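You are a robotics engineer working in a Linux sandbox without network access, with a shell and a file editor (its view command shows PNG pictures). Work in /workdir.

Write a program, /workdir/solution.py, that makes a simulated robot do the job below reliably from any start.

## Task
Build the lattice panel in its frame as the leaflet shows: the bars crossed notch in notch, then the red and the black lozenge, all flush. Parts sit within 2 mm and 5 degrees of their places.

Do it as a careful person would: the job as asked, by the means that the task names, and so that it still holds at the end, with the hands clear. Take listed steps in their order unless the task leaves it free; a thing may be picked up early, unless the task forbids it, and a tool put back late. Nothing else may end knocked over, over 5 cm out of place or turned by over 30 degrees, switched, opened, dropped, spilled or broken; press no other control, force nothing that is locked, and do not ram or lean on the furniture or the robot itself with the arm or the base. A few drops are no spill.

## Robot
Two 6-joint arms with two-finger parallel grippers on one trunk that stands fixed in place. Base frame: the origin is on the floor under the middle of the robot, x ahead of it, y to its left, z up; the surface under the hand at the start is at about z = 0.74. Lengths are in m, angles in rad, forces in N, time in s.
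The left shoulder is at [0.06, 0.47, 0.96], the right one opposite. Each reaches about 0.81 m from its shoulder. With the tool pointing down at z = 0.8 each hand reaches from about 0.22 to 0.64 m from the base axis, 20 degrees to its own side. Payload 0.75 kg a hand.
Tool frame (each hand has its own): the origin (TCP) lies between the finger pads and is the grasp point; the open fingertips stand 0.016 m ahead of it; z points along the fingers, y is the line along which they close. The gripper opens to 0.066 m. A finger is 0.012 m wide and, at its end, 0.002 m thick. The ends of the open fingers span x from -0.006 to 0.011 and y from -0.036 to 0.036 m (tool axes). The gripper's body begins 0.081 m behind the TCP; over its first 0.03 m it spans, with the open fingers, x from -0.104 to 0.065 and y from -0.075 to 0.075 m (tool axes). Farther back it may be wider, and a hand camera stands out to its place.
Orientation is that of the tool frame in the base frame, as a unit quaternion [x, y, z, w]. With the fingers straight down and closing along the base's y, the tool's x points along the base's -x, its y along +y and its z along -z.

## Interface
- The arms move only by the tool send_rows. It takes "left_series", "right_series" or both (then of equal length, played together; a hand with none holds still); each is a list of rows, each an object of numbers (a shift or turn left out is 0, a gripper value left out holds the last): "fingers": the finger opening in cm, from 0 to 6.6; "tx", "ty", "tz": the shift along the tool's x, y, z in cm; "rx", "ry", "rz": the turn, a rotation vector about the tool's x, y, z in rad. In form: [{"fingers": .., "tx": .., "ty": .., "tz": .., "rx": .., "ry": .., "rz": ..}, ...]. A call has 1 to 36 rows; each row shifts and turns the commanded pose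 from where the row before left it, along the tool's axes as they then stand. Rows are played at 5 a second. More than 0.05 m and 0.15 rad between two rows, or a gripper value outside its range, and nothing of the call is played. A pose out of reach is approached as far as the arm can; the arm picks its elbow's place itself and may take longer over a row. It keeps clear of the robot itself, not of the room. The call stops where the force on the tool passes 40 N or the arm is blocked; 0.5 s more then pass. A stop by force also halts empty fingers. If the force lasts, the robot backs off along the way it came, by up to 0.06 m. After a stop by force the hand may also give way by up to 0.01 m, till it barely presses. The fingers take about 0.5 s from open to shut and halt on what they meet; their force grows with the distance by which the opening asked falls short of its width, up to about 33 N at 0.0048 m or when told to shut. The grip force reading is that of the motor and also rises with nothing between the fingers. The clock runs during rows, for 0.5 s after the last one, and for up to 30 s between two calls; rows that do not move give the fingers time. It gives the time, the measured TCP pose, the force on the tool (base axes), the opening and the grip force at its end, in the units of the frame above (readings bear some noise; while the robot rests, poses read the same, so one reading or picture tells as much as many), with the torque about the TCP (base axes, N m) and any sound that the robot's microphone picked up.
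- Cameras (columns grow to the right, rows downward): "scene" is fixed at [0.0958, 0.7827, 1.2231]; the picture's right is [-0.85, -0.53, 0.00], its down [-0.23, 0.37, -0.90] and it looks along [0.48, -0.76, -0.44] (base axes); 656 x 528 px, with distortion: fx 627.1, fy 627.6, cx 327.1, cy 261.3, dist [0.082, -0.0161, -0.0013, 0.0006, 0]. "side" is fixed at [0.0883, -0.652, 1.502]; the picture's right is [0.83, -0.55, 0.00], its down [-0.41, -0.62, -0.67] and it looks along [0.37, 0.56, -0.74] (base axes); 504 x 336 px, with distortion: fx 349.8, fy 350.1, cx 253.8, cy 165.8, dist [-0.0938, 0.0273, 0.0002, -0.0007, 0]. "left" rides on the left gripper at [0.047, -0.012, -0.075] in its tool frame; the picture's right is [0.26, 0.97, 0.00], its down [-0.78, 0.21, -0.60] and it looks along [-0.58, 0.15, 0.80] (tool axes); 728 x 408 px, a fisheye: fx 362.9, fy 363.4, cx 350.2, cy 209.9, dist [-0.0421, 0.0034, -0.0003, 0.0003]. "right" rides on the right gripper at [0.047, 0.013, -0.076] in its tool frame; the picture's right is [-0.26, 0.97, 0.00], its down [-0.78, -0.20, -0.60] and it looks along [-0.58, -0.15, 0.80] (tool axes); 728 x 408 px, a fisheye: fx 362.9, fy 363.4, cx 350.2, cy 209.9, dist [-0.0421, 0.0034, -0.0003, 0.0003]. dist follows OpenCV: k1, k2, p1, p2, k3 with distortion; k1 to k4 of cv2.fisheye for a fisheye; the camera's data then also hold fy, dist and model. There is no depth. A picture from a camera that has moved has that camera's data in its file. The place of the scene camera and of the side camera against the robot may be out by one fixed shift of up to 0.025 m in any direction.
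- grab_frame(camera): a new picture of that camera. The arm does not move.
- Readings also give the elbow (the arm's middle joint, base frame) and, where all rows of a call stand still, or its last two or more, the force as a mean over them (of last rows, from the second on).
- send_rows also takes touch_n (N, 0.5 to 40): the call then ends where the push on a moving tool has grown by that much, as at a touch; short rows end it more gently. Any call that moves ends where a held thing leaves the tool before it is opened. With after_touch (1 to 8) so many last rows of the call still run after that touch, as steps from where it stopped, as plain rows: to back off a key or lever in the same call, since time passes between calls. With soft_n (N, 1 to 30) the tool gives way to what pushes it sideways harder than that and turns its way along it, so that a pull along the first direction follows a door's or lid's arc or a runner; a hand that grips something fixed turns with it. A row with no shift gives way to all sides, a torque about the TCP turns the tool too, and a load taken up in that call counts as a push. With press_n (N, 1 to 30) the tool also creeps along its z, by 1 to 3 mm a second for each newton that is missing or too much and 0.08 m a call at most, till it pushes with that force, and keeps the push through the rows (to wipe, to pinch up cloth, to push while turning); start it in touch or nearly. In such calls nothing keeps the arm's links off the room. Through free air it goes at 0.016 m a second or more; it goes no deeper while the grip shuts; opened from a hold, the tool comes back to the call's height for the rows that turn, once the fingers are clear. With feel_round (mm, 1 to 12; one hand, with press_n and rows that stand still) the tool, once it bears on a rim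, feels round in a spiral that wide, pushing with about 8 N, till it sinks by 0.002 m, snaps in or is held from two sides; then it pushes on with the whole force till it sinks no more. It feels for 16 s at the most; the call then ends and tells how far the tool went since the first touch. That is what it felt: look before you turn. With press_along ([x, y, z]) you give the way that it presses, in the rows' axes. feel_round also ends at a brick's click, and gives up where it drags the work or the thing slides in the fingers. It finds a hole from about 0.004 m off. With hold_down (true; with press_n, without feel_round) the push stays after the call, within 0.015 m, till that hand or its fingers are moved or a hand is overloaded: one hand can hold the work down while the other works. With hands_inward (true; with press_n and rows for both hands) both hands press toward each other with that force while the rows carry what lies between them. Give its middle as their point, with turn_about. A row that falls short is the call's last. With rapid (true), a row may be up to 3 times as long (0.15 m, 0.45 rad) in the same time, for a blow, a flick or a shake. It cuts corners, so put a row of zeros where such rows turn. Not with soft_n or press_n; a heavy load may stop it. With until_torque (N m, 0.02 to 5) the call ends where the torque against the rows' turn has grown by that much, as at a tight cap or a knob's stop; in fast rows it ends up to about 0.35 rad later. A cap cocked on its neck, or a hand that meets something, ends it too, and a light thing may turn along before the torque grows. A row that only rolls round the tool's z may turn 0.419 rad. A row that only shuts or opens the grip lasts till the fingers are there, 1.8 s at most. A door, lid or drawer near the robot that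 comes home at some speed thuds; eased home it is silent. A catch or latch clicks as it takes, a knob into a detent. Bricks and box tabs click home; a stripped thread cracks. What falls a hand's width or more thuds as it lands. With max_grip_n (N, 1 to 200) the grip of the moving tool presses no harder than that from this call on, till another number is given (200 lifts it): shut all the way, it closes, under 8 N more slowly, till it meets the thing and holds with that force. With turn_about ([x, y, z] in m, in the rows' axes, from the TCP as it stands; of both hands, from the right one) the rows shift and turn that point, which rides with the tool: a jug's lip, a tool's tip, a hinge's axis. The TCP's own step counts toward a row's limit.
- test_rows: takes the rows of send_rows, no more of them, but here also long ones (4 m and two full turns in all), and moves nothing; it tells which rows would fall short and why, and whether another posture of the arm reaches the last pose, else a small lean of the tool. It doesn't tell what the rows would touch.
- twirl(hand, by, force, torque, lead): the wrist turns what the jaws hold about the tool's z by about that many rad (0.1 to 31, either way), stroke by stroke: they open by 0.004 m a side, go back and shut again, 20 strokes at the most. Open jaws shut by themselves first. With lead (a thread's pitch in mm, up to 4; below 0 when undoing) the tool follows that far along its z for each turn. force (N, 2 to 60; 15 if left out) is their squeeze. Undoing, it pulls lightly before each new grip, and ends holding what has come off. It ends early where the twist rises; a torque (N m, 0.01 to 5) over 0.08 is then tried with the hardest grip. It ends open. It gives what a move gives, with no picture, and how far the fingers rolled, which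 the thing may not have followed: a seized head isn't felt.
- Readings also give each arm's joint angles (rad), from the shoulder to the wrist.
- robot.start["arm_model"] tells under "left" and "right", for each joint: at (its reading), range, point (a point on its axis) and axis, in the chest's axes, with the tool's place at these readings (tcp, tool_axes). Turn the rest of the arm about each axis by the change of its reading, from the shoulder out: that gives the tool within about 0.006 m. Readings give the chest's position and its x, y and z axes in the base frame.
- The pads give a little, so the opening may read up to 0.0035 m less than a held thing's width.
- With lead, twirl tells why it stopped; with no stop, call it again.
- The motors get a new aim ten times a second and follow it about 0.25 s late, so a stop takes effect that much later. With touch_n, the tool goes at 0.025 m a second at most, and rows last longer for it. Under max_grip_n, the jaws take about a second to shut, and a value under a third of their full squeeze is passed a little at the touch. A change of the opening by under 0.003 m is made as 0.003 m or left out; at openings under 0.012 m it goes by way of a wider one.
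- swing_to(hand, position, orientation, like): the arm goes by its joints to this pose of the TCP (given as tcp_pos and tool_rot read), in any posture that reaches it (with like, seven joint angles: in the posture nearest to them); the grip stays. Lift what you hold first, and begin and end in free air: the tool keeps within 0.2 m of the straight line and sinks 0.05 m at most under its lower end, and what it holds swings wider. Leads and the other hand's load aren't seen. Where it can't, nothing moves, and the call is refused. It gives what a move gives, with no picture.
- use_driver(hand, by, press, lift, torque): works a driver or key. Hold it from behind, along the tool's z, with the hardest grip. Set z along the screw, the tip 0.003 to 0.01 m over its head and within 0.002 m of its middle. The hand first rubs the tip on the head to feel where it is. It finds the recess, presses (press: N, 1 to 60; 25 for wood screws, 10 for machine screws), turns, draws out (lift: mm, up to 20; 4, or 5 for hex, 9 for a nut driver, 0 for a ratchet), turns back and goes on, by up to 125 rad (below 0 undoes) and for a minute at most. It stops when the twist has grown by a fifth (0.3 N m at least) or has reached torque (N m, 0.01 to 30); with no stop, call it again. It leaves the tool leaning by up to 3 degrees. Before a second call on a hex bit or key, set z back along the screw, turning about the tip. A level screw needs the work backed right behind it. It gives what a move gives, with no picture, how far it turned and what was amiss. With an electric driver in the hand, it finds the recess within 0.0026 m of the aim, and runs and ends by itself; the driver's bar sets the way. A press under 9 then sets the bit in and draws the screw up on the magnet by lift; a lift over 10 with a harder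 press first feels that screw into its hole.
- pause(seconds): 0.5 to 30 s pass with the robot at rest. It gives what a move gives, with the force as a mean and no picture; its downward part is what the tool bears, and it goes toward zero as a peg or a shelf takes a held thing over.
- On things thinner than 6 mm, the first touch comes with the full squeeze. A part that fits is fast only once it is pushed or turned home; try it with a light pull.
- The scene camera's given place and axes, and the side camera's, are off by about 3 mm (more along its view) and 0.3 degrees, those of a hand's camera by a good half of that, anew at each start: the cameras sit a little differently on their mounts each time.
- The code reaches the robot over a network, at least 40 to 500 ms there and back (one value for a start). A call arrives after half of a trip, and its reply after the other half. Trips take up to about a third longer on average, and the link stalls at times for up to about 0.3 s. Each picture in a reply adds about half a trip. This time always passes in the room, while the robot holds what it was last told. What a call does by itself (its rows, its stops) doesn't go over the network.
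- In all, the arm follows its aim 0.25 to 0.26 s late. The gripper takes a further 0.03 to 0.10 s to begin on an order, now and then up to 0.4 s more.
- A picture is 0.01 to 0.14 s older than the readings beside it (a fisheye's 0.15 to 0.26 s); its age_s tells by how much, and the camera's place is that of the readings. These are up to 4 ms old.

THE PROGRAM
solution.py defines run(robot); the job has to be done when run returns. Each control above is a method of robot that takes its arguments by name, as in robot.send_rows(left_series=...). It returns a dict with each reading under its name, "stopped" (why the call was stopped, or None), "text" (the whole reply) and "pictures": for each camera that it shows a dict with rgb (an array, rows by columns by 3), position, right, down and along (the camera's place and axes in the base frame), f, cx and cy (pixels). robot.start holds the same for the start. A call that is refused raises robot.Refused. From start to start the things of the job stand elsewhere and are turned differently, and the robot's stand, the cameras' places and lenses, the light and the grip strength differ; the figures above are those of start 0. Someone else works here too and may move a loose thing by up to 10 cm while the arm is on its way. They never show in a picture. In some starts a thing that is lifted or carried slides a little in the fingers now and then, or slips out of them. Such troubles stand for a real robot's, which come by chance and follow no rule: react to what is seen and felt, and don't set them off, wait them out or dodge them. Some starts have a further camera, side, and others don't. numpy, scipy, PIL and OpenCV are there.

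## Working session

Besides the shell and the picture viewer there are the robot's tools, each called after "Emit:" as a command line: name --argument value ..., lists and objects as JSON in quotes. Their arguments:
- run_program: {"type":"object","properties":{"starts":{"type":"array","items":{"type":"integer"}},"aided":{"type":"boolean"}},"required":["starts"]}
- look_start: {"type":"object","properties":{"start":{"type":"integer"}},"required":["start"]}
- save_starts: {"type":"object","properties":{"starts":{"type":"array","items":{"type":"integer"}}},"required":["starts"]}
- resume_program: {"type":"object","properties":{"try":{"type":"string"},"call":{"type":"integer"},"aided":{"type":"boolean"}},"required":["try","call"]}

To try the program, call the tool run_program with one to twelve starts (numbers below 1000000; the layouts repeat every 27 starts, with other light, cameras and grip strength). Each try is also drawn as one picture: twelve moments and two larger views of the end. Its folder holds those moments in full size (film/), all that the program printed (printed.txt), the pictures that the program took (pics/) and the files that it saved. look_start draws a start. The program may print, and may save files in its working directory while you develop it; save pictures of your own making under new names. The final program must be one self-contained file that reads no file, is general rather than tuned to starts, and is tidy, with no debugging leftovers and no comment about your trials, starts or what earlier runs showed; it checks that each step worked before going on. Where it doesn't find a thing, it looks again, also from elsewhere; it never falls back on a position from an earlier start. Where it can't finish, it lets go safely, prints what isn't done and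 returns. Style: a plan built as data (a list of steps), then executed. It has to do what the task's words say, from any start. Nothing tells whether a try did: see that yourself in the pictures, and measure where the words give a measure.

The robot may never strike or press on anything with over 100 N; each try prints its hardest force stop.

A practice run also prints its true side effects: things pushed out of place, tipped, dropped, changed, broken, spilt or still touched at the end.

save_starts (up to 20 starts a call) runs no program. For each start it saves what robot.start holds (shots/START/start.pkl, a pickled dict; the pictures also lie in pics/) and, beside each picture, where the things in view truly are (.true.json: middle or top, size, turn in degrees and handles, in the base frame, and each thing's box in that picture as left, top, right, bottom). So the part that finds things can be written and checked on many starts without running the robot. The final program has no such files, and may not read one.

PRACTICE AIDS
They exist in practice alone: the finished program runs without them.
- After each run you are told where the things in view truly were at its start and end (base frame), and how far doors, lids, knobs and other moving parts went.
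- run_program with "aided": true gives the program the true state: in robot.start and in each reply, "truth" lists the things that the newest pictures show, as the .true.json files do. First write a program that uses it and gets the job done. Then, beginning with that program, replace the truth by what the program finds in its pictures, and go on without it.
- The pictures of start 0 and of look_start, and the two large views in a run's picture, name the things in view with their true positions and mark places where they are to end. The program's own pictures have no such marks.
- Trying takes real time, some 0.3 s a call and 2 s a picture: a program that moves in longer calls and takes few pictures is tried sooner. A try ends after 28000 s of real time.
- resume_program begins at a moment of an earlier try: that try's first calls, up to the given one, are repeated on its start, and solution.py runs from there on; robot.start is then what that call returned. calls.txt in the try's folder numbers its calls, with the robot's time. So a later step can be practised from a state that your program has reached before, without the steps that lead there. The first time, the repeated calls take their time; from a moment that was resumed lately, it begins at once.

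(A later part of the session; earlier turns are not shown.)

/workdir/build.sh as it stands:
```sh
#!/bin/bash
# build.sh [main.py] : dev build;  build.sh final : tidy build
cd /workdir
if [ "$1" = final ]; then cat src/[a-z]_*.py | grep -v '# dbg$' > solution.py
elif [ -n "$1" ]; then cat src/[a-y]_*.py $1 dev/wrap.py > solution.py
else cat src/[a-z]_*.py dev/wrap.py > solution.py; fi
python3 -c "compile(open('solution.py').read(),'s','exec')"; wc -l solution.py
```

View /workdir/v/t1.png

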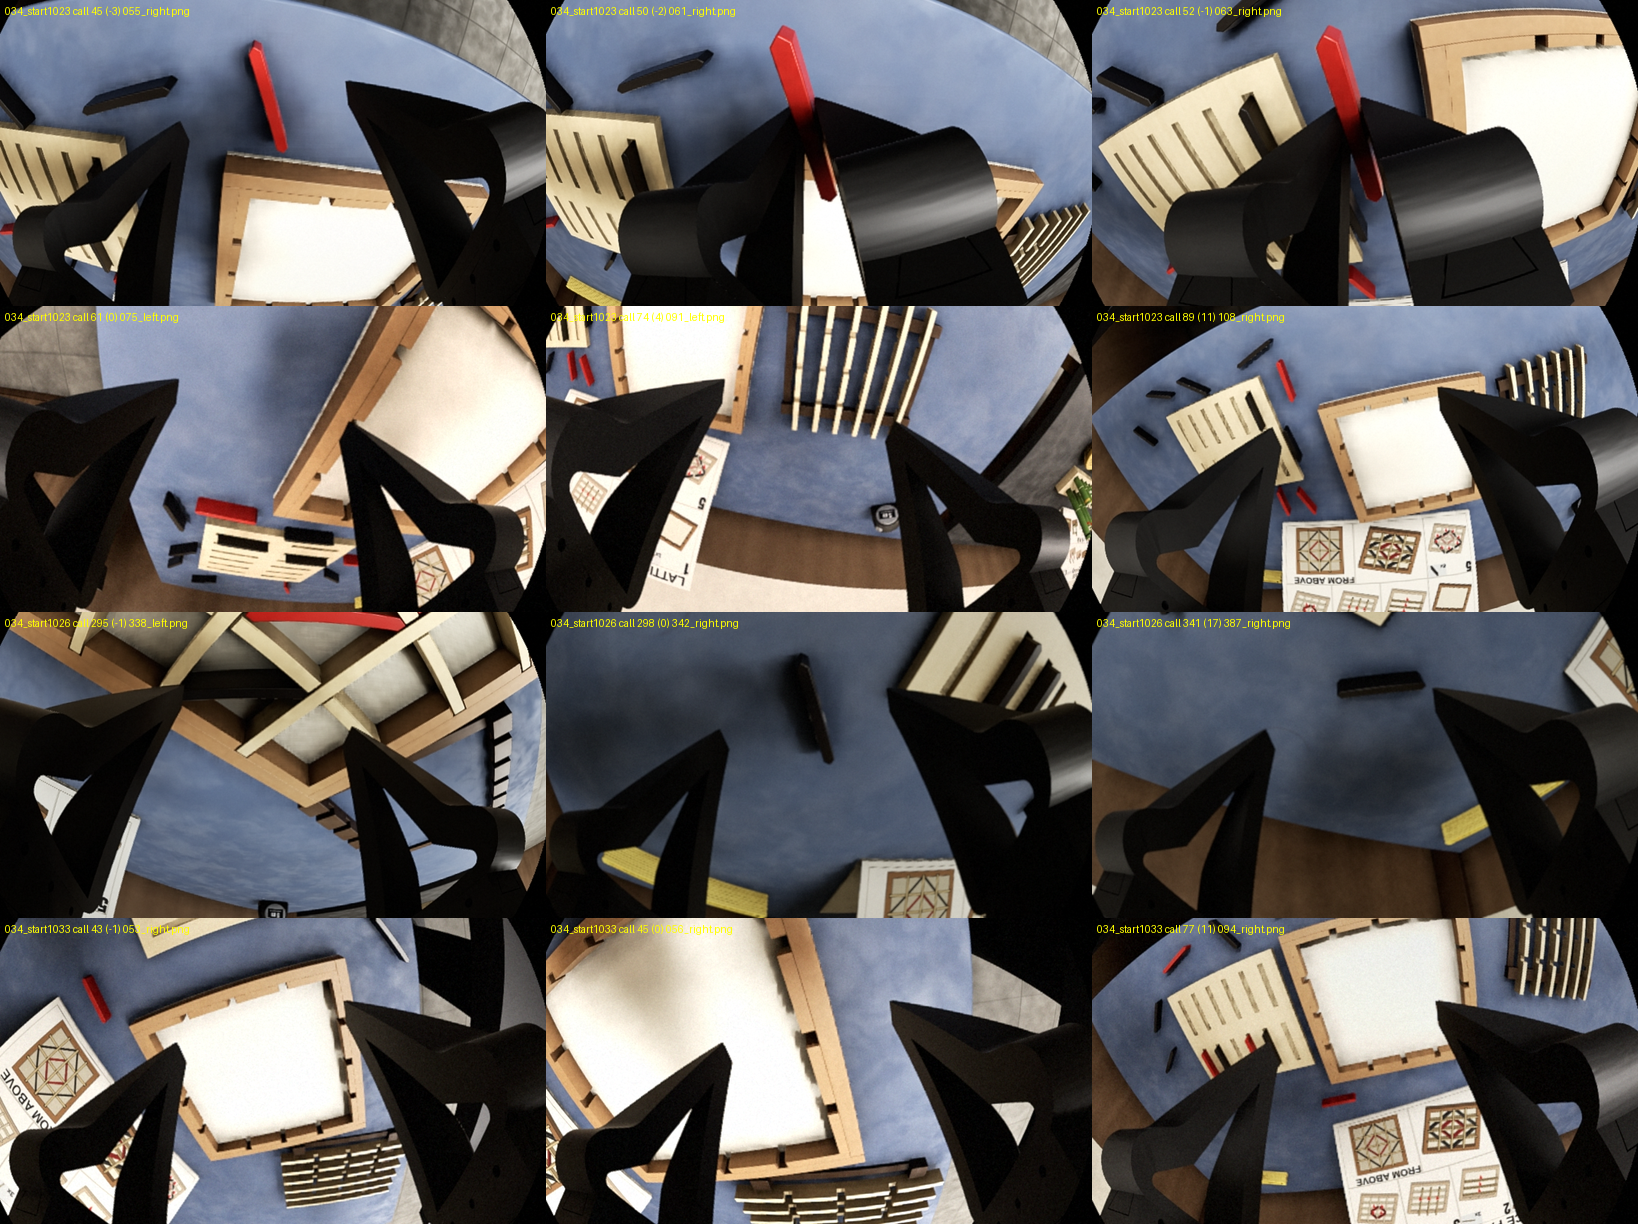

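View /workdir/v/t2.png

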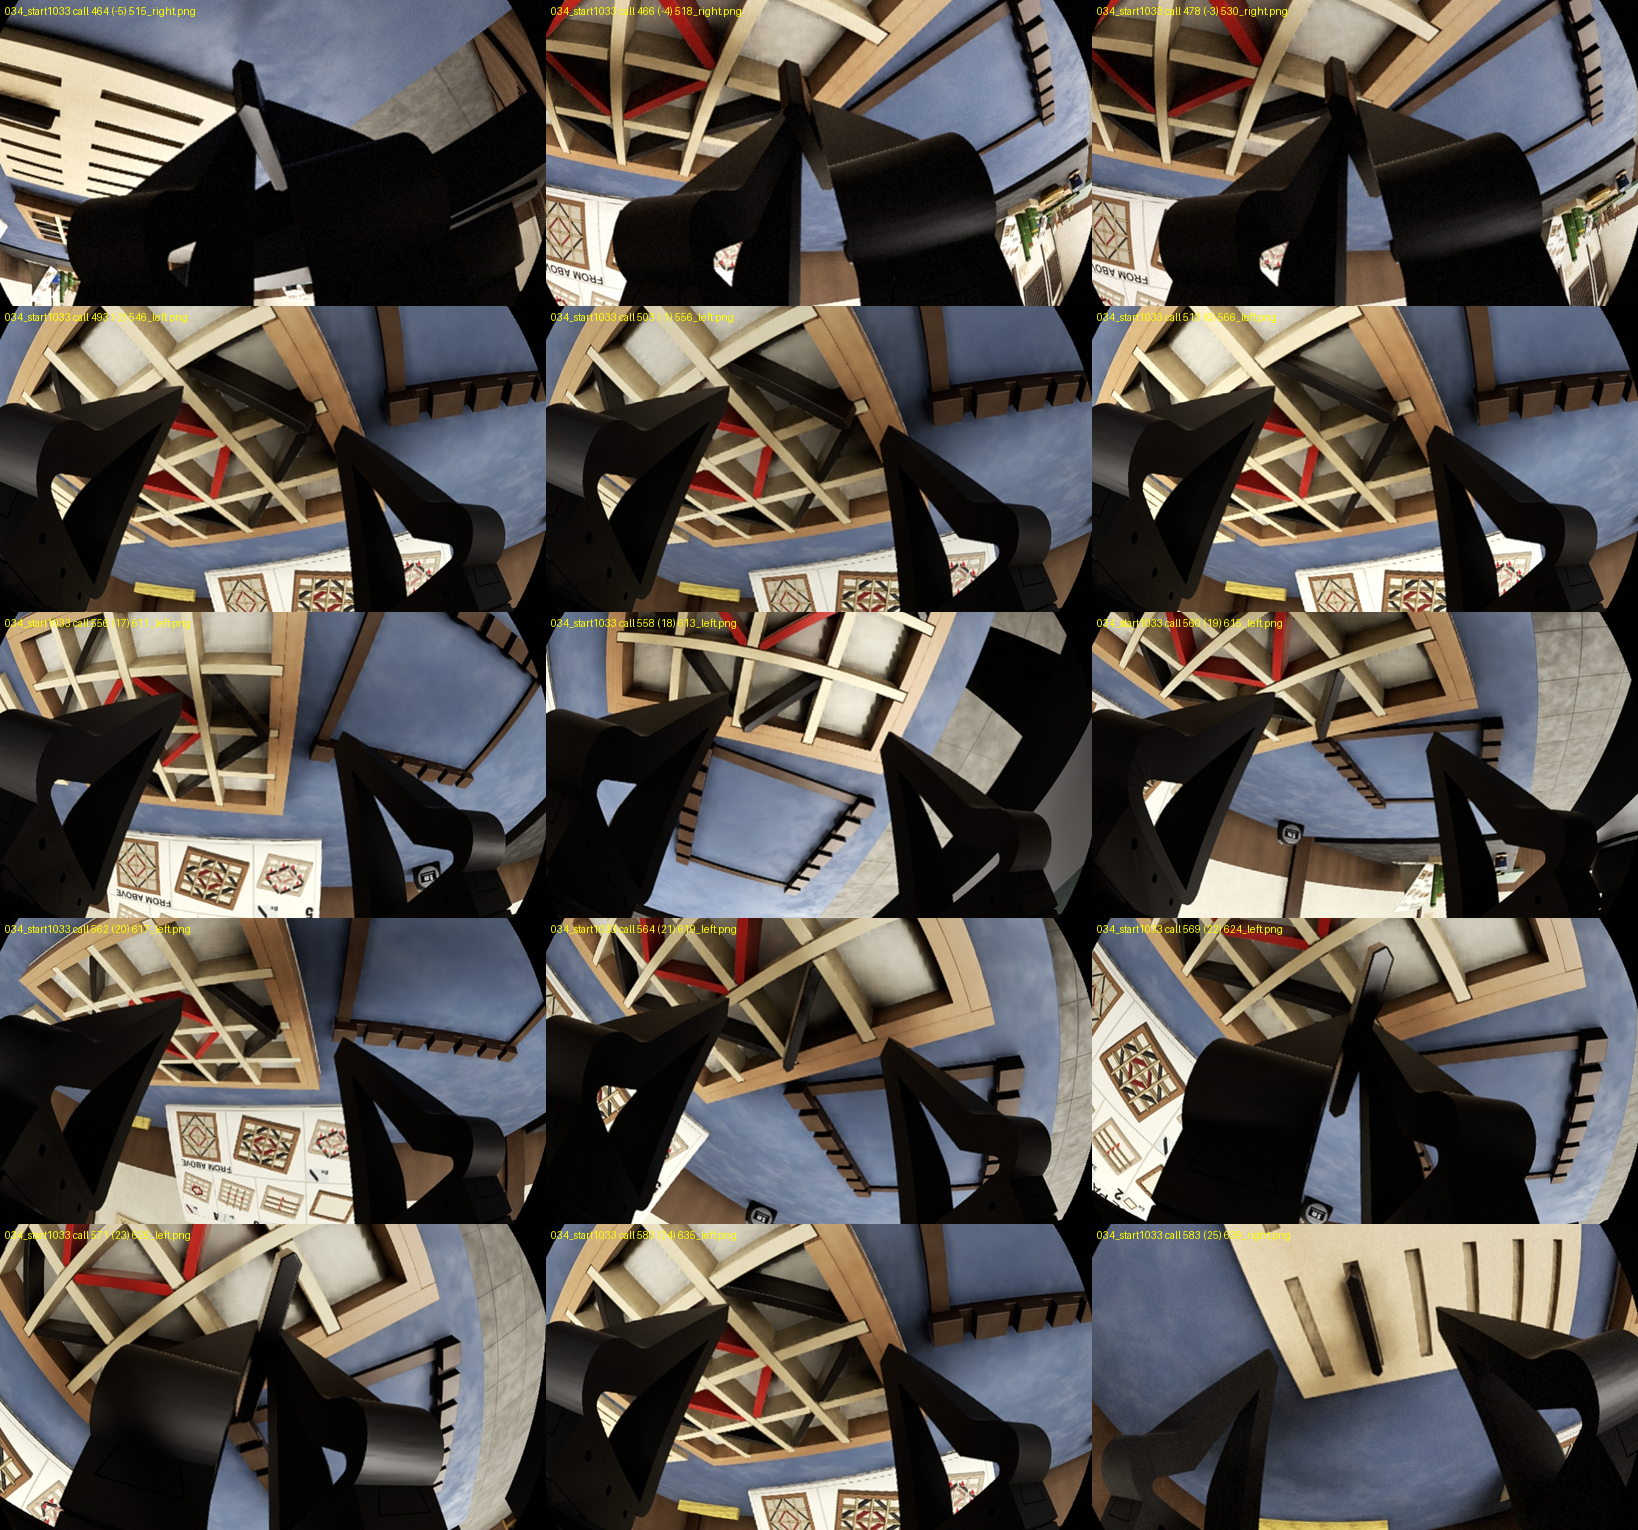

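```bash
cd /workdir
cp /tmp/final_034.py dev/final_034.py; ./build.sh
```

```text
2189 solution.py
```

Emit:
run_program --starts '[1025,1033,267,268,269,270,271,272,273,274,275,276]' --aided true

```text
start 1025: the program ran to its end; ended at 1180 s after 656 calls; force stops 0; side effects: none; picture: runs/035_start1025/film.png
truly, at the start (base frame, m): lattice frame middle [0.545, -0.043, 0.752], turned -88.0 degrees; notched lattice bar middle [0.614, 0.335, 0.756], turned -1.0 degrees; notched lattice bar middle [0.614, 0.301, 0.756], turned -1.0 degrees; notched lattice bar middle [0.613, 0.267, 0.756], turned -1.0 degrees; notched lattice bar middle [0.649, 0.439, 0.75], turned 3.0 degrees; notched lattice bar middle [0.612, 0.199, 0.756], turned -1.0 degrees; notched lattice bar middle [0.611, 0.165, 0.756], turned -1.0 degrees; red lacquered slat middle [0.518, -0.553, 0.749], turned -18.0 degrees; red lacquered slat middle [0.422, -0.225, 0.749], turned 27.0 degrees; red lacquered slat middle [0.733, -0.285, 0.749], turned 69.0 degrees; red lacquered slat middle [0.41, -0.436, 0.749], turned -50.0 degrees; black lacquered slat middle [0.508, -0.265, 0.755], turned 0.0 degrees; black lacquered slat middle [0.51, -0.502, 0.749], turned -24.0 degrees; black lacquered slat middle [0.388, -0.334, 0.749], turned -103.0 degrees; black lacquered slat middle [0.508, -0.435, 0.755], turned 0.0 degrees; black lacquered slat middle [0.781, -0.397, 0.749], turned 40.0 degrees
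truly, at the end (base frame, m): 
fit upper bar 1: a bar is not where it was
The panel is built.
real 2309 cpu 100 calls 656

start 1033: the program ran to its end; ended at 924 s after 467 calls; force stops 0; side effects: none; picture: runs/035_start1033/film.png
truly, at the start (base frame, m): lattice frame middle [0.487, 0.007, 0.752], turned -90.0 degrees; notched lattice bar middle [0.415, 0.366, 0.756], turned -10.0 degrees; notched lattice bar middle [0.409, 0.332, 0.756], turned -10.0 degrees; notched lattice bar middle [0.404, 0.299, 0.756], turned -10.0 degrees; notched lattice bar middle [0.398, 0.265, 0.756], turned -10.0 degrees; notched lattice bar middle [0.392, 0.232, 0.756], turned -10.0 degrees; notched lattice bar middle [0.387, 0.198, 0.756], turned -10.0 degrees; red lacquered slat middle [0.301, -0.354, 0.749], turned 106.0 degrees; red lacquered slat middle [0.656, -0.175, 0.749], turned -89.0 degrees; red lacquered slat middle [0.512, -0.283, 0.755], turned 0.0 degrees; red lacquered slat middle [0.512, -0.385, 0.755], turned 0.0 degrees; black lacquered slat middle [0.473, -0.485, 0.749], turned 127.0 degrees; black lacquered slat middle [0.291, -0.136, 0.749], turned -60.0 degrees; black lacquered slat middle [0.303, -0.251, 0.749], turned 25.0 degrees; black lacquered slat middle [0.377, -0.455, 0.749], turned 140.0 degrees; black lacquered slat middle [0.617, -0.4, 0.749], turned -44.0 degrees
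truly, at the end (base frame, m): 
The panel is built.
real 1752 cpu 59 calls 467

start 267: the program ran to its end; ended at 932 s after 479 calls; force stops 0; side effects: none; picture: runs/035_start267/film.png
truly, at the start (base frame, m): lattice frame middle [0.538, -0.03, 0.752], turned -90.0 degrees; notched lattice bar middle [0.562, 0.337, 0.756], turned 9.0 degrees; notched lattice bar middle [0.568, 0.303, 0.756], turned 9.0 degrees; notched lattice bar middle [0.574, 0.27, 0.756], turned 9.0 degrees; notched lattice bar middle [0.579, 0.236, 0.756], turned 9.0 degrees; notched lattice bar middle [0.585, 0.203, 0.756], turned 9.0 degrees; notched lattice bar middle [0.59, 0.169, 0.756], turned 9.0 degrees; red lacquered slat middle [0.358, -0.14, 0.749], turned 24.0 degrees; red lacquered slat middle [0.669, -0.254, 0.749], turned 12.0 degrees; red lacquered slat middle [0.606, -0.516, 0.749], turned 115.0 degrees; red lacquered slat middle [0.661, -0.302, 0.749], turned -4.0 degrees; black lacquered slat middle [0.458, -0.265, 0.755], turned 0.0 degrees; black lacquered slat middle [0.537, -0.23, 0.749], turned -177.0 degrees; black lacquered slat middle [0.375, -0.362, 0.749], turned 47.0 degrees; black lacquered slat middle [0.421, -0.551, 0.749], turned 36.0 degrees; black lacquered slat middle [0.657, -0.396, 0.749], turned 141.0 degrees
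truly, at the end (base frame, m): 
The panel is built.
real 1806 cpu 58 calls 479

start 268: the program ran to its end; ended at 946 s after 515 calls; force stops 0; side effects: none; picture: runs/035_start268/film.png
truly, at the start (base frame, m): lattice frame middle [0.483, 0.106, 0.752], turned -92.0 degrees; notched lattice bar middle [0.538, 0.491, 0.756], turned -28.0 degrees; notched lattice bar middle [0.522, 0.46, 0.756], turned -28.0 degrees; notched lattice bar middle [0.506, 0.43, 0.756], turned -28.0 degrees; notched lattice bar middle [0.491, 0.4, 0.756], turned -28.0 degrees; notched lattice bar middle [0.475, 0.37, 0.756], turned -28.0 degrees; notched lattice bar middle [0.459, 0.34, 0.756], turned -28.0 degrees; red lacquered slat middle [0.627, -0.085, 0.749], turned -168.0 degrees; red lacquered slat middle [0.408, -0.251, 0.755], turned 0.0 degrees; red lacquered slat middle [0.393, -0.404, 0.749], turned -173.0 degrees; red lacquered slat middle [0.512, -0.285, 0.755], turned 0.0 degrees; black lacquered slat middle [0.408, -0.115, 0.755], turned 0.0 degrees; black lacquered slat middle [0.393, -0.073, 0.749], turned -158.0 degrees; black lacquered slat middle [0.29, 0.038, 0.749], turned -77.0 degrees; black lacquered slat middle [0.597, -0.347, 0.749], turned -99.0 degrees; black lacquered slat middle [0.3, -0.161, 0.749], turned -35.0 degrees
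truly, at the end (base frame, m): 
The panel is built.
real 1815 cpu 63 calls 515

start 269: the program ran to its end; ended at 1185 s after 609 calls; force stops 0; side effects: none; picture: runs/035_start269/film.png
truly, at the start (base frame, m): lattice frame middle [0.545, -0.043, 0.752], turned -88.0 degrees; notched lattice bar middle [0.614, 0.335, 0.756], turned -1.0 degrees; notched lattice bar middle [0.614, 0.301, 0.756], turned -1.0 degrees; notched lattice bar middle [0.613, 0.267, 0.756], turned -1.0 degrees; notched lattice bar middle [0.649, 0.439, 0.75], turned 3.0 degrees; notched lattice bar middle [0.612, 0.199, 0.756], turned -1.0 degrees; notched lattice bar middle [0.611, 0.165, 0.756], turned -1.0 degrees; red lacquered slat middle [0.518, -0.553, 0.749], turned -18.0 degrees; red lacquered slat middle [0.422, -0.225, 0.749], turned 27.0 degrees; red lacquered slat middle [0.733, -0.285, 0.749], turned 69.0 degrees; red lacquered slat middle [0.41, -0.436, 0.749], turned -50.0 degrees; black lacquered slat middle [0.508, -0.265, 0.755], turned 0.0 degrees; black lacquered slat middle [0.51, -0.502, 0.749], turned -24.0 degrees; black lacquered slat middle [0.388, -0.334, 0.749], turned -103.0 degrees; black lacquered slat middle [0.508, -0.435, 0.755], turned 0.0 degrees; black lacquered slat middle [0.781, -0.397, 0.749], turned 40.0 degrees
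truly, at the end (base frame, m): 
fit upper bar 1: a bar is not where it was
The panel is built.
real 2398 cpu 97 calls 609

start 270: the program ran to its end; ended at 850 s after 454 calls; force stops 0; side effects: none; picture: runs/035_start270/film.png
truly, at the start (base frame, m): lattice frame middle [0.483, 0.0, 0.752], turned -88.0 degrees; notched lattice bar middle [0.458, 0.359, 0.756], turned -4.0 degrees; notched lattice bar middle [0.456, 0.325, 0.756], turned -4.0 degrees; notched lattice bar middle [0.454, 0.291, 0.756], turned -4.0 degrees; notched lattice bar middle [0.451, 0.257, 0.756], turned -4.0 degrees; notched lattice bar middle [0.565, 0.425, 0.75], turned 179.0 degrees; notched lattice bar middle [0.447, 0.189, 0.756], turned -4.0 degrees; red lacquered slat middle [0.361, -0.271, 0.749], turned -69.0 degrees; red lacquered slat middle [0.673, -0.252, 0.749], turned -112.0 degrees; red lacquered slat middle [0.562, -0.283, 0.755], turned 0.0 degrees; red lacquered slat middle [0.562, -0.385, 0.755], turned 0.0 degrees; black lacquered slat middle [0.368, -0.424, 0.749], turned -74.0 degrees; black lacquered slat middle [0.458, -0.283, 0.755], turned 0.0 degrees; black lacquered slat middle [0.376, -0.194, 0.749], turned 34.0 degrees; black lacquered slat middle [0.443, -0.435, 0.749], turned 145.0 degrees; black lacquered slat middle [0.624, -0.163, 0.749], turned 180.0 degrees
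truly, at the end (base frame, m): 
The panel is built.
real 1717 cpu 54 calls 454

start 271: the program ran to its end; ended at 933 s after 494 calls; force stops 0; side effects: none; picture: runs/035_start271/film.png
truly, at the start (base frame, m): lattice frame middle [0.601, 0.1, 0.752], turned -82.0 degrees; notched lattice bar middle [0.547, 0.488, 0.756], turned -3.0 degrees; notched lattice bar middle [0.546, 0.454, 0.756], turned -3.0 degrees; notched lattice bar middle [0.544, 0.42, 0.756], turned -3.0 degrees; notched lattice bar middle [0.542, 0.386, 0.756], turned -3.0 degrees; notched lattice bar middle [0.541, 0.352, 0.756], turned -3.0 degrees; notched lattice bar middle [0.539, 0.318, 0.756], turned -3.0 degrees; red lacquered slat middle [0.396, 0.161, 0.749], turned -109.0 degrees; red lacquered slat middle [0.508, -0.251, 0.755], turned 0.0 degrees; red lacquered slat middle [0.644, -0.403, 0.749], turned -46.0 degrees; red lacquered slat middle [0.612, -0.285, 0.755], turned 0.0 degrees; black lacquered slat middle [0.697, -0.146, 0.749], turned 63.0 degrees; black lacquered slat middle [0.493, -0.362, 0.749], turned 124.0 degrees; black lacquered slat middle [0.418, -0.185, 0.749], turned 7.0 degrees; black lacquered slat middle [0.418, -0.276, 0.749], turned -103.0 degrees; black lacquered slat middle [0.401, -0.067, 0.749], turned 85.0 degrees
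truly, at the end (base frame, m): lattice frame middle [0.582, 0.088, 0.752], turned -83.0 degrees; notched lattice bar middle [0.589, 0.031, 0.754], turned 7.0 degrees; notched lattice bar middle [0.575, 0.146, 0.754], turned 7.0 degrees; notched lattice bar middle [0.582, 0.088, 0.754], turned 7.0 degrees; notched lattice bar middle [0.64, 0.095, 0.754], turned -83.0 degrees; notched lattice bar middle [0.582, 0.088, 0.754], turned -83.0 degrees; notched lattice bar middle [0.524, 0.081, 0.754], turned -83.0 degrees; red lacquered slat middle [0.607, 0.121, 0.753], turned 143.0 degrees; red lacquered slat middle [0.55, 0.113, 0.753], turned 52.0 degrees; red lacquered slat middle [0.557, 0.055, 0.753], turned 142.0 degrees; red lacquered slat middle [0.615, 0.063, 0.753], turned 52.0 degrees; black lacquered slat middle [0.492, 0.107, 0.753], turned 52.0 degrees; black lacquered slat middle [0.564, -0.002, 0.753], turned 142.0 degrees; black lacquered slat middle [0.6, 0.178, 0.753], turned 142.0 degrees; black lacquered slat middle [0.499, 0.048, 0.753], turned 142.0 degrees; black lacquered slat middle [0.665, 0.127, 0.753], turned 143.0 degrees
The panel is built.
real 1786 cpu 55 calls 494

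start 272: the program ran to its end; ended at 999 s after 479 calls; force stops 0; side effects: none; picture: runs/035_start272/film.png
truly, at the start (base frame, m): lattice frame middle [0.526, -0.038, 0.752], turned -87.0 degrees; notched lattice bar middle [0.46, 0.315, 0.756], turned 0.0 degrees; notched lattice bar middle [0.46, 0.281, 0.756], turned 0.0 degrees; notched lattice bar middle [0.46, 0.247, 0.756], turned 0.0 degrees; notched lattice bar middle [0.535, 0.436, 0.75], turned -39.0 degrees; notched lattice bar middle [0.46, 0.179, 0.756], turned 0.0 degrees; notched lattice bar middle [0.46, 0.145, 0.756], turned 0.0 degrees; red lacquered slat middle [0.313, -0.514, 0.749], turned -23.0 degrees; red lacquered slat middle [0.585, -0.203, 0.749], turned -3.0 degrees; red lacquered slat middle [0.512, -0.333, 0.755], turned 0.0 degrees; red lacquered slat middle [0.337, -0.185, 0.749], turned -154.0 degrees; black lacquered slat middle [0.408, -0.265, 0.755], turned 0.0 degrees; black lacquered slat middle [0.293, -0.417, 0.749], turned 132.0 degrees; black lacquered slat middle [0.425, -0.534, 0.749], turned 117.0 degrees; black lacquered slat middle [0.689, -0.351, 0.749], turned 144.0 degrees; black lacquered slat middle [0.626, -0.282, 0.749], turned -144.0 degrees
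truly, at the end (base frame, m): 
The panel is built.
real 1858 cpu 61 calls 479

start 273: the program ran to its end; ended at 1081 s after 535 calls; force stops 0; side effects: none; picture: runs/035_start273/film.png
truly, at the start (base frame, m): lattice frame middle [0.491, 0.094, 0.752], turned -89.0 degrees; notched lattice bar middle [0.434, 0.455, 0.756], turned 2.0 degrees; notched lattice bar middle [0.435, 0.421, 0.756], turned 2.0 degrees; notched lattice bar middle [0.436, 0.387, 0.756], turned 2.0 degrees; notched lattice bar middle [0.437, 0.353, 0.756], turned 2.0 degrees; notched lattice bar middle [0.438, 0.319, 0.756], turned 2.0 degrees; notched lattice bar middle [0.439, 0.285, 0.756], turned 2.0 degrees; red lacquered slat middle [0.3, -0.276, 0.749], turned 84.0 degrees; red lacquered slat middle [0.637, -0.317, 0.749], turned 178.0 degrees; red lacquered slat middle [0.512, -0.183, 0.755], turned 0.0 degrees; red lacquered slat middle [0.707, -0.211, 0.749], turned -48.0 degrees; black lacquered slat middle [0.523, -0.384, 0.749], turned -45.0 degrees; black lacquered slat middle [0.308, -0.157, 0.749], turned -71.0 degrees; black lacquered slat middle [0.573, -0.064, 0.749], turned 172.0 degrees; black lacquered slat middle [0.408, -0.285, 0.755], turned 0.0 degrees; black lacquered slat middle [0.512, -0.115, 0.755], turned 0.0 degrees
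truly, at the end (base frame, m): lattice frame middle [0.411, 0.114, 0.752], turned -88.0 degrees; notched lattice bar middle [0.412, 0.056, 0.754], turned 2.0 degrees; notched lattice bar middle [0.411, 0.114, 0.754], turned 2.0 degrees; notched lattice bar middle [0.409, 0.172, 0.754], turned 2.0 degrees; notched lattice bar middle [0.468, 0.116, 0.754], turned -88.0 degrees; notched lattice bar middle [0.411, 0.114, 0.754], turned -88.0 degrees; notched lattice bar middle [0.353, 0.112, 0.754], turned -88.0 degrees; red lacquered slat middle [0.382, 0.085, 0.753], turned -43.0 degrees; red lacquered slat middle [0.439, 0.144, 0.753], turned 137.0 degrees; red lacquered slat middle [0.44, 0.086, 0.753], turned 46.0 degrees; red lacquered slat middle [0.381, 0.143, 0.753], turned 46.0 degrees; black lacquered slat middle [0.324, 0.083, 0.753], turned 137.0 degrees; black lacquered slat middle [0.437, 0.202, 0.753], turned -43.0 degrees; black lacquered slat middle [0.323, 0.14, 0.753], turned 47.0 degrees; black lacquered slat middle [0.379, 0.2, 0.753], turned -133.0 degrees; black lacquered slat middle [0.442, 0.029, 0.753], turned 47.0 degrees
bring the frame within reach: the frame is not where it was
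The panel is built.
real 1927 cpu 77 calls 535

start 274: the program ran to its end; ended at 950 s after 453 calls; force stops 0; side effects: none; picture: runs/035_start274/film.png
truly, at the start (base frame, m): lattice frame middle [0.475, -0.01, 0.752], turned -90.0 degrees; notched lattice bar middle [0.414, 0.379, 0.756], turned 4.0 degrees; notched lattice bar middle [0.416, 0.345, 0.756], turned 4.0 degrees; notched lattice bar middle [0.418, 0.311, 0.756], turned 4.0 degrees; notched lattice bar middle [0.47, 0.465, 0.75], turned -16.0 degrees; notched lattice bar middle [0.423, 0.244, 0.756], turned 4.0 degrees; notched lattice bar middle [0.425, 0.21, 0.756], turned 4.0 degrees; red lacquered slat middle [0.369, -0.179, 0.749], turned -13.0 degrees; red lacquered slat middle [0.408, -0.351, 0.755], turned 0.0 degrees; red lacquered slat middle [0.624, -0.196, 0.749], turned 162.0 degrees; red lacquered slat middle [0.602, -0.298, 0.749], turned -136.0 degrees; black lacquered slat middle [0.414, -0.474, 0.749], turned -51.0 degrees; black lacquered slat middle [0.408, -0.283, 0.755], turned 0.0 degrees; black lacquered slat middle [0.408, -0.317, 0.755], turned 0.0 degrees; black lacquered slat middle [0.642, -0.464, 0.749], turned 43.0 degrees; black lacquered slat middle [0.657, -0.277, 0.749], turned 79.0 degrees
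truly, at the end (base frame, m): 
The panel is built.
real 1847 cpu 59 calls 453

start 275: the program ran to its end; ended at 968 s after 547 calls; force stops 0; side effects: none; picture: runs/035_start275/film.png
truly, at the start (base frame, m): lattice frame middle [0.489, 0.153, 0.752], turned -94.0 degrees; notched lattice bar middle [0.46, 0.534, 0.756], turned 21.0 degrees; notched lattice bar middle [0.473, 0.502, 0.756], turned 21.0 degrees; notched lattice bar middle [0.485, 0.471, 0.756], turned 21.0 degrees; notched lattice bar middle [0.497, 0.439, 0.756], turned 21.0 degrees; notched lattice bar middle [0.509, 0.407, 0.756], turned 21.0 degrees; notched lattice bar middle [0.521, 0.375, 0.756], turned 21.0 degrees; red lacquered slat middle [0.573, -0.2, 0.749], turned 91.0 degrees; red lacquered slat middle [0.319, -0.217, 0.749], turned 31.0 degrees; red lacquered slat middle [0.338, -0.301, 0.749], turned 133.0 degrees; red lacquered slat middle [0.515, -0.339, 0.749], turned -169.0 degrees; black lacquered slat middle [0.408, -0.065, 0.755], turned 0.0 degrees; black lacquered slat middle [0.6, -0.053, 0.749], turned 140.0 degrees; black lacquered slat middle [0.311, -0.041, 0.749], turned -90.0 degrees; black lacquered slat middle [0.441, -0.373, 0.749], turned 125.0 degrees; black lacquered slat middle [0.474, -0.012, 0.749], turned -178.0 degrees
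truly, at the end (base frame, m): 
The panel is built.
real 1838 cpu 64 calls 547

start 276: the program ran to its end; ended at 907 s after 436 calls; force stops 0; side effects: none; picture: runs/035_start276/film.png
truly, at the start (base frame, m): 
truly, at the end (base frame, m): 
The panel is built.
real 1790 cpu 56 calls 436
```

```bash
cd /workdir && cat dev/l1.py | head -40; ./r dev/h1.py '035*' | cut -c1-260; ./r dev/ev.py '035*'
```

```text
from lib import *
# timeline of notes: l1.py RUN [from to]
R=Run(sys.argv[1]);a,b=(int(sys.argv[2]),int(sys.argv[3])) if len(sys.argv)>3 else (0,1e9)
np.set_printoptions(precision=1,suppress=True,linewidth=200)
def mm(v): return np.r_[v[:3]/MM,v[3:]/DEG] if len(v)==6 else v/MM
def pl(m): return '(%d %d %d|%d)'%(*m[:3,3]/MM,yaw_of(m)/DEG)
def lean(g): return np.arctan2(g[0,2],-g[2,2])/DEG
for n in R.notes:
    if not a<=n['call']<=b: continue
    t=n['tag'];o=R.calls[n['call']-1].get('out',{}) if n['call'] else {}
    if t=='follow':
        if '-f' in sys.argv: s='%s n=%d miss %s w=%.1f F=%s'%(n['hand'],n['n'],mm(gap(n['tool'],n['target'])),o[n['hand']+'_grip_width']/MM,np.array(o[n['hand']+'_wrist_force']))+pl(n['tool'])
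        else: continue
    elif t=='stock': s=' '.join(p['kind'][:3]+str(p['roll'])+pl(p['place']) for p in n['loose'])
    elif t=='cal': s='%d %s'%(n['n'],pl(n['frame']))
    elif t=='shift': s='%s %.1f %.1f'%(n['shift']/MM,n['cost'],n['unshifted'])
    elif t in('step','trouble'): s='== '+n['text']
    elif t=='pick': s='%s %s %s tip %s lean %d cost %.1f open %.0f'%(n['hand'],n['kind'],pl(n['place']),carry(n['grip'],TIP)/MM,lean(n['grip']),n['cost'],n['opening']/MM)
    elif t=='loose': s='sup %.2f score %.2f %s %s'%(n['support'],n['score'],mm(n['step']),n['roll'])
    elif t in('reach','left'): s=str(mm(n['miss']))
    elif t=='held': s='sup %.2f tries %s %s'%(n['support'],np.round(np.r_[n['tries']][[0,np.argmax(n['tries'])]]*100),mm(n['step']))
    elif t=='options': continue
    elif t in('frame','offered'): s='sup %.2f seen %.2f %s'%(n['support'],n.get('seen',0),mm(n['step']))
    elif t=='insert': s='%s slot %d cost %.1f lean %d'%(n['hand'],n['slot'],n['cost'],lean(inverse(n['held'])))
    elif t=='height': s=str(mm(n['at']))
    elif t=='slot': s='sup %s seen %.2f ends %s'%(np.round(np.array(n['support'])*100),n['seen'],n['ends']/MM)
    elif t=='set_down': s=n['hand']+pl(n['spot'])
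    elif t=='drag': s='%s %s %s'%(n['hand'],n['shift']/MM,carry(n['grip'],TIP)/MM)
    elif t=='dragged': s='%s %s'%(n['lag']/MM,mm(n['miss']))
    else: s=str({k:v for k,v in n.items() if k not in('tag','call','pose','state','place','m','options')})
    print(n['call'],'%ds'%o.get('clock',0),t,s)
035_start1025 DRAG 
  112: Pl12/0 87 h100 Drail h81 Pr12/15 57R! !!130 a bar is not where it was!! T50 
  182: Pr-12/15 47 h49 I3 h97 22 19 26 13 9 s2 -0 [67 1.0 0.0] 
  206: Pl12/15 81 Pl12/15 84 h96 I4 h100 24 14 10 s10 s10 I4 h92 24 15 11 s11 s11 I4 h100 27 14 11 s11 s11 D h80 Pl12/15 80 Pl12/15 73 h100 I4 h100 24 15 10 s10 s10 I4 h80 22 13 10 s10 s9 I4 h83 26 12 10 s10 s9 D h100(1,1|3) Pl-12/15 59 h98 I4 h96 24 12 8 0 [6
  406: Pr-1/33 78 h100(-0,-1|4) I9 h100 26 15 8 s5 0 [76 0.0 0.1] 
  570: Pr-4/35 73 h88(-5,-0|5) D h58 Pr-1/25 63 h72 I16 h65 26 13 10 s2 1 [84 -0.0 0.4] 
035_start1033 DRAG 
  74: Pl12/10 90 h93 I1 h84 23 20 24 14 6 2 s-1 [67 -0.4 -0.1] 
  242: Pr-1/24 74 h87 I9 h84 24 17 10 s4 4 s3 s1 [78 -0.1 1.0] 
  263: Pr-1/0 66 h100 D h100 Pl1/20 60 h76 I10 h88 25 18 23 20 21 20 22 11 4 1 s1 [73 0.0 -0.3] 
035_start267 Pr-1/0 78 h87 D h100 DRAG 
  89: Pl-12/10 91 h100 I1 h100 25 17 23 15 4 1 s-1 [71 -0.2 -0.2] 
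  129: Pl-29/35 91 h97 I3 h95 24 19 25 15 8 s1 0 [65 -0.0 0.1] 
  170: Pl-12/15 90 h98 I5 h95 24 16 7 1 s1 s1 [67 -0.1 -0.4] 
035_start268 Pl1/0 58 h89 D h97 DRAG 
  89: Pl12/0 90 h100 I1 h98 25 14 7 6 s3 s-2 [67 -0.2 -0.3] 
  127: Pl12/15 91 h100 I3 h96 24 14 13 s11 s3 -1 [67 0.1 0.3] 
  219: Pr-1/0 70 h100 D h97 Pl1/15 73 h94 I7 h100 24 15 6 5 s4 s2 [78 -0.7 -0.2] 
  256: Pr1/20 73 h100 I8 h100 24 14 5 1 s-0 [79 0.2 0.2] 
  277: Pr-1/35 75 h80 D h98 Pl-1/15 73 h94 I9 h94(1,-3|5) 23 13 6 0 [81 0.1 0.3] 
  314: Pl-1/0 78 h97 I10 h97 23 16 5 2 s1 [74 0.2 -0.0] 
  447: Pr-1/0 77 h100 D h85 Pl1/15 50 h93 I16 h97 23 13 6 2 s1 [75 0.5 0.2] 
035_start269 DRAG 
  74: Pl-12/15 71 h94 I1 h94 21 16 11 s11 s10 I1 h87 23 14 8 3 s-1 [67 -0.2 -0.2] 
  121: Pl-12/0 83 h99 Drail h79 Pr12/15 54R! !!139 a bar is not where it was!! T48 
  210: Pl-12/15 85 Pl-12/15 84 h97(0,3|-0) I4 h78 25 16 11 s11 s10 I4 h99(1,-0|3) 23 17 15 s11 s10 I4 h95(0,1|3) 25 13 12 s11 s11 D h95 Pl-12/15 76 h97 I4 h96 25 14 6 3 s0 [64 0.1 -0.3] 
  274: Pl-17/10 78 Pl-17/10 72 h2 I5 h79 22 14 8 s8 1 [59 0.3 0.1] 
  352: Pr1/15 71 h71 I8 h81 26 16 12 s5 2 s-0 [80 0.1 0.3] 
  372: Pr-1/33 78 h98(-0,-0|6) I9 h100 24 13 5 -1 [76 -0.2 -0.2] 
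  535: Pr-4/35 71 h84(0,-3|5) I16 h59 25 18 25 16 11 s6 6 s5 s3 [77 -0.5 0.4] 
035_start270 DRAG 
  56: Pl-12/10 84 h99 I0 h80 22 15 5 2 s-1 [69 -0.1 -0.2] 
035_start271 Pl-1/0 81 h100 D h92 Pr-1/0 60 h92 D h87 DRAG 
  88: Pl12/10 88 h100 I0 h92 25 14 6 4 s-1 [70 -0.2 -0.0] 
  198: Pl-1/0 77 h100 I6 h100 26 13 7 2 s-0 [75 0.6 0.7] 
035_start272 Pr-1/0 82 h94 D h83 DRAG 
  90: Pl12/10 89 h100 I1 h100(0,-6|1) 25 14 7 0 [69 -0.2 -0.1] 
  126: Pl-12/0 91 h100 Drail h81 Pr-12/30 83 h83(1,-12|15) D h100 Pr-12/15 92 h98 I3 h88 25 13 6 -1 [67 0.1 0.1] 
035_start273 Pl1/0 62 h92 D h92 Pr1/35 64 h100 D h91 DRAG !!78 the frame is not where it was!! 
  317: Pr4/37 75 h100(-0,-1|6) I9 h93 24 12 6 1 s1 [80 -0.5 0.4] 
035_start274 
  101: Pl-12/0 92 h100 D h100 Pr12/15 78 h98 I3 h82 23 18 26 13 8 s2 -0 [70 -0.2 0.2] 
  212: Pr-1/0 75 h95 I7 h100 27 14 4 1 s-0 [76 -0.2 -1.0] 
035_start275 DRAG 
  235: Pr1/0 78 h100 D h95 Pl-1/0 80 h87 I8 h90 27 14 6 2 s1 [83 -0.4 -0.4] 
  412: Pl-1/30 75 h90 I14 h90 23 17 16 s10 s7 6 s2 s-3 [79 0.1 -1.0] 
035_start276 
  351: Pr-1/25 63 h42 I14 h82(-0,-3|-2) 21 14 8 s0 -1 [67 -0.2 0.0] 
  411: Pr1/17 52 h97 I17 h92 22 15 10 s5 4 s3 s-1 [66 -0.2 0.7]
035_start1025 15 seen; oldest 650 of 656 max xy 1.4 z -0.0 yaw 1 tilt 0 frame moved 16 mm -0 deg missing [14, 15, 16]
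035_start1033 15 seen; oldest 461 of 467 max xy 1.4 z -0.0 yaw 1 tilt 0 frame moved 12 mm 0 deg missing [10, 14, 16]
035_start267 15 seen; oldest 473 of 479 max xy 1.0 z -0.0 yaw 1 tilt 0 frame moved 17 mm 0 deg missing [11, 14, 15]
035_start268 15 seen; oldest 509 of 515 max xy 1.5 z -0.0 yaw 1 tilt 0 frame moved 19 mm -1 deg missing [11, 14, 16]
035_start269 15 seen; oldest 603 of 609 max xy 0.8 z -0.0 yaw 0 tilt 0 frame moved 14 mm 1 deg missing [14, 15, 16]
035_start270 15 seen; oldest 448 of 454 max xy 1.6 z -0.0 yaw 1 tilt 0 frame moved 14 mm -1 deg missing [11, 15, 16]
035_start271 15 seen; oldest 494 of 494 max xy 0.8 z -0.0 yaw 1 tilt 0 frame moved 22 mm -1 deg missing [14, 15, 16]
035_start272 15 seen; oldest 473 of 479 max xy 1.6 z -0.0 yaw 1 tilt 0 frame moved 30 mm -4 deg missing [10, 12, 15]
035_start273 15 seen; oldest 535 of 535 max xy 1.5 z -0.0 yaw 1 tilt 0 frame moved 82 mm 1 deg missing [10, 12, 14]
035_start274 15 seen; oldest 447 of 453 max xy 1.4 z 0.5 yaw 1 tilt 0 frame moved 2 mm 0 deg missing [12, 13, 14]
035_start275 15 seen; oldest 541 of 547 max xy 1.7 z -0.0 yaw 1 tilt 0 frame moved 7 mm -1 deg missing [12, 15, 16]
035_start276 15 seen; oldest 430 of 436 max xy 1.0 z -0.0 yaw 1 tilt 0 frame moved 2 mm 0 deg missing [12, 15, 17]
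```

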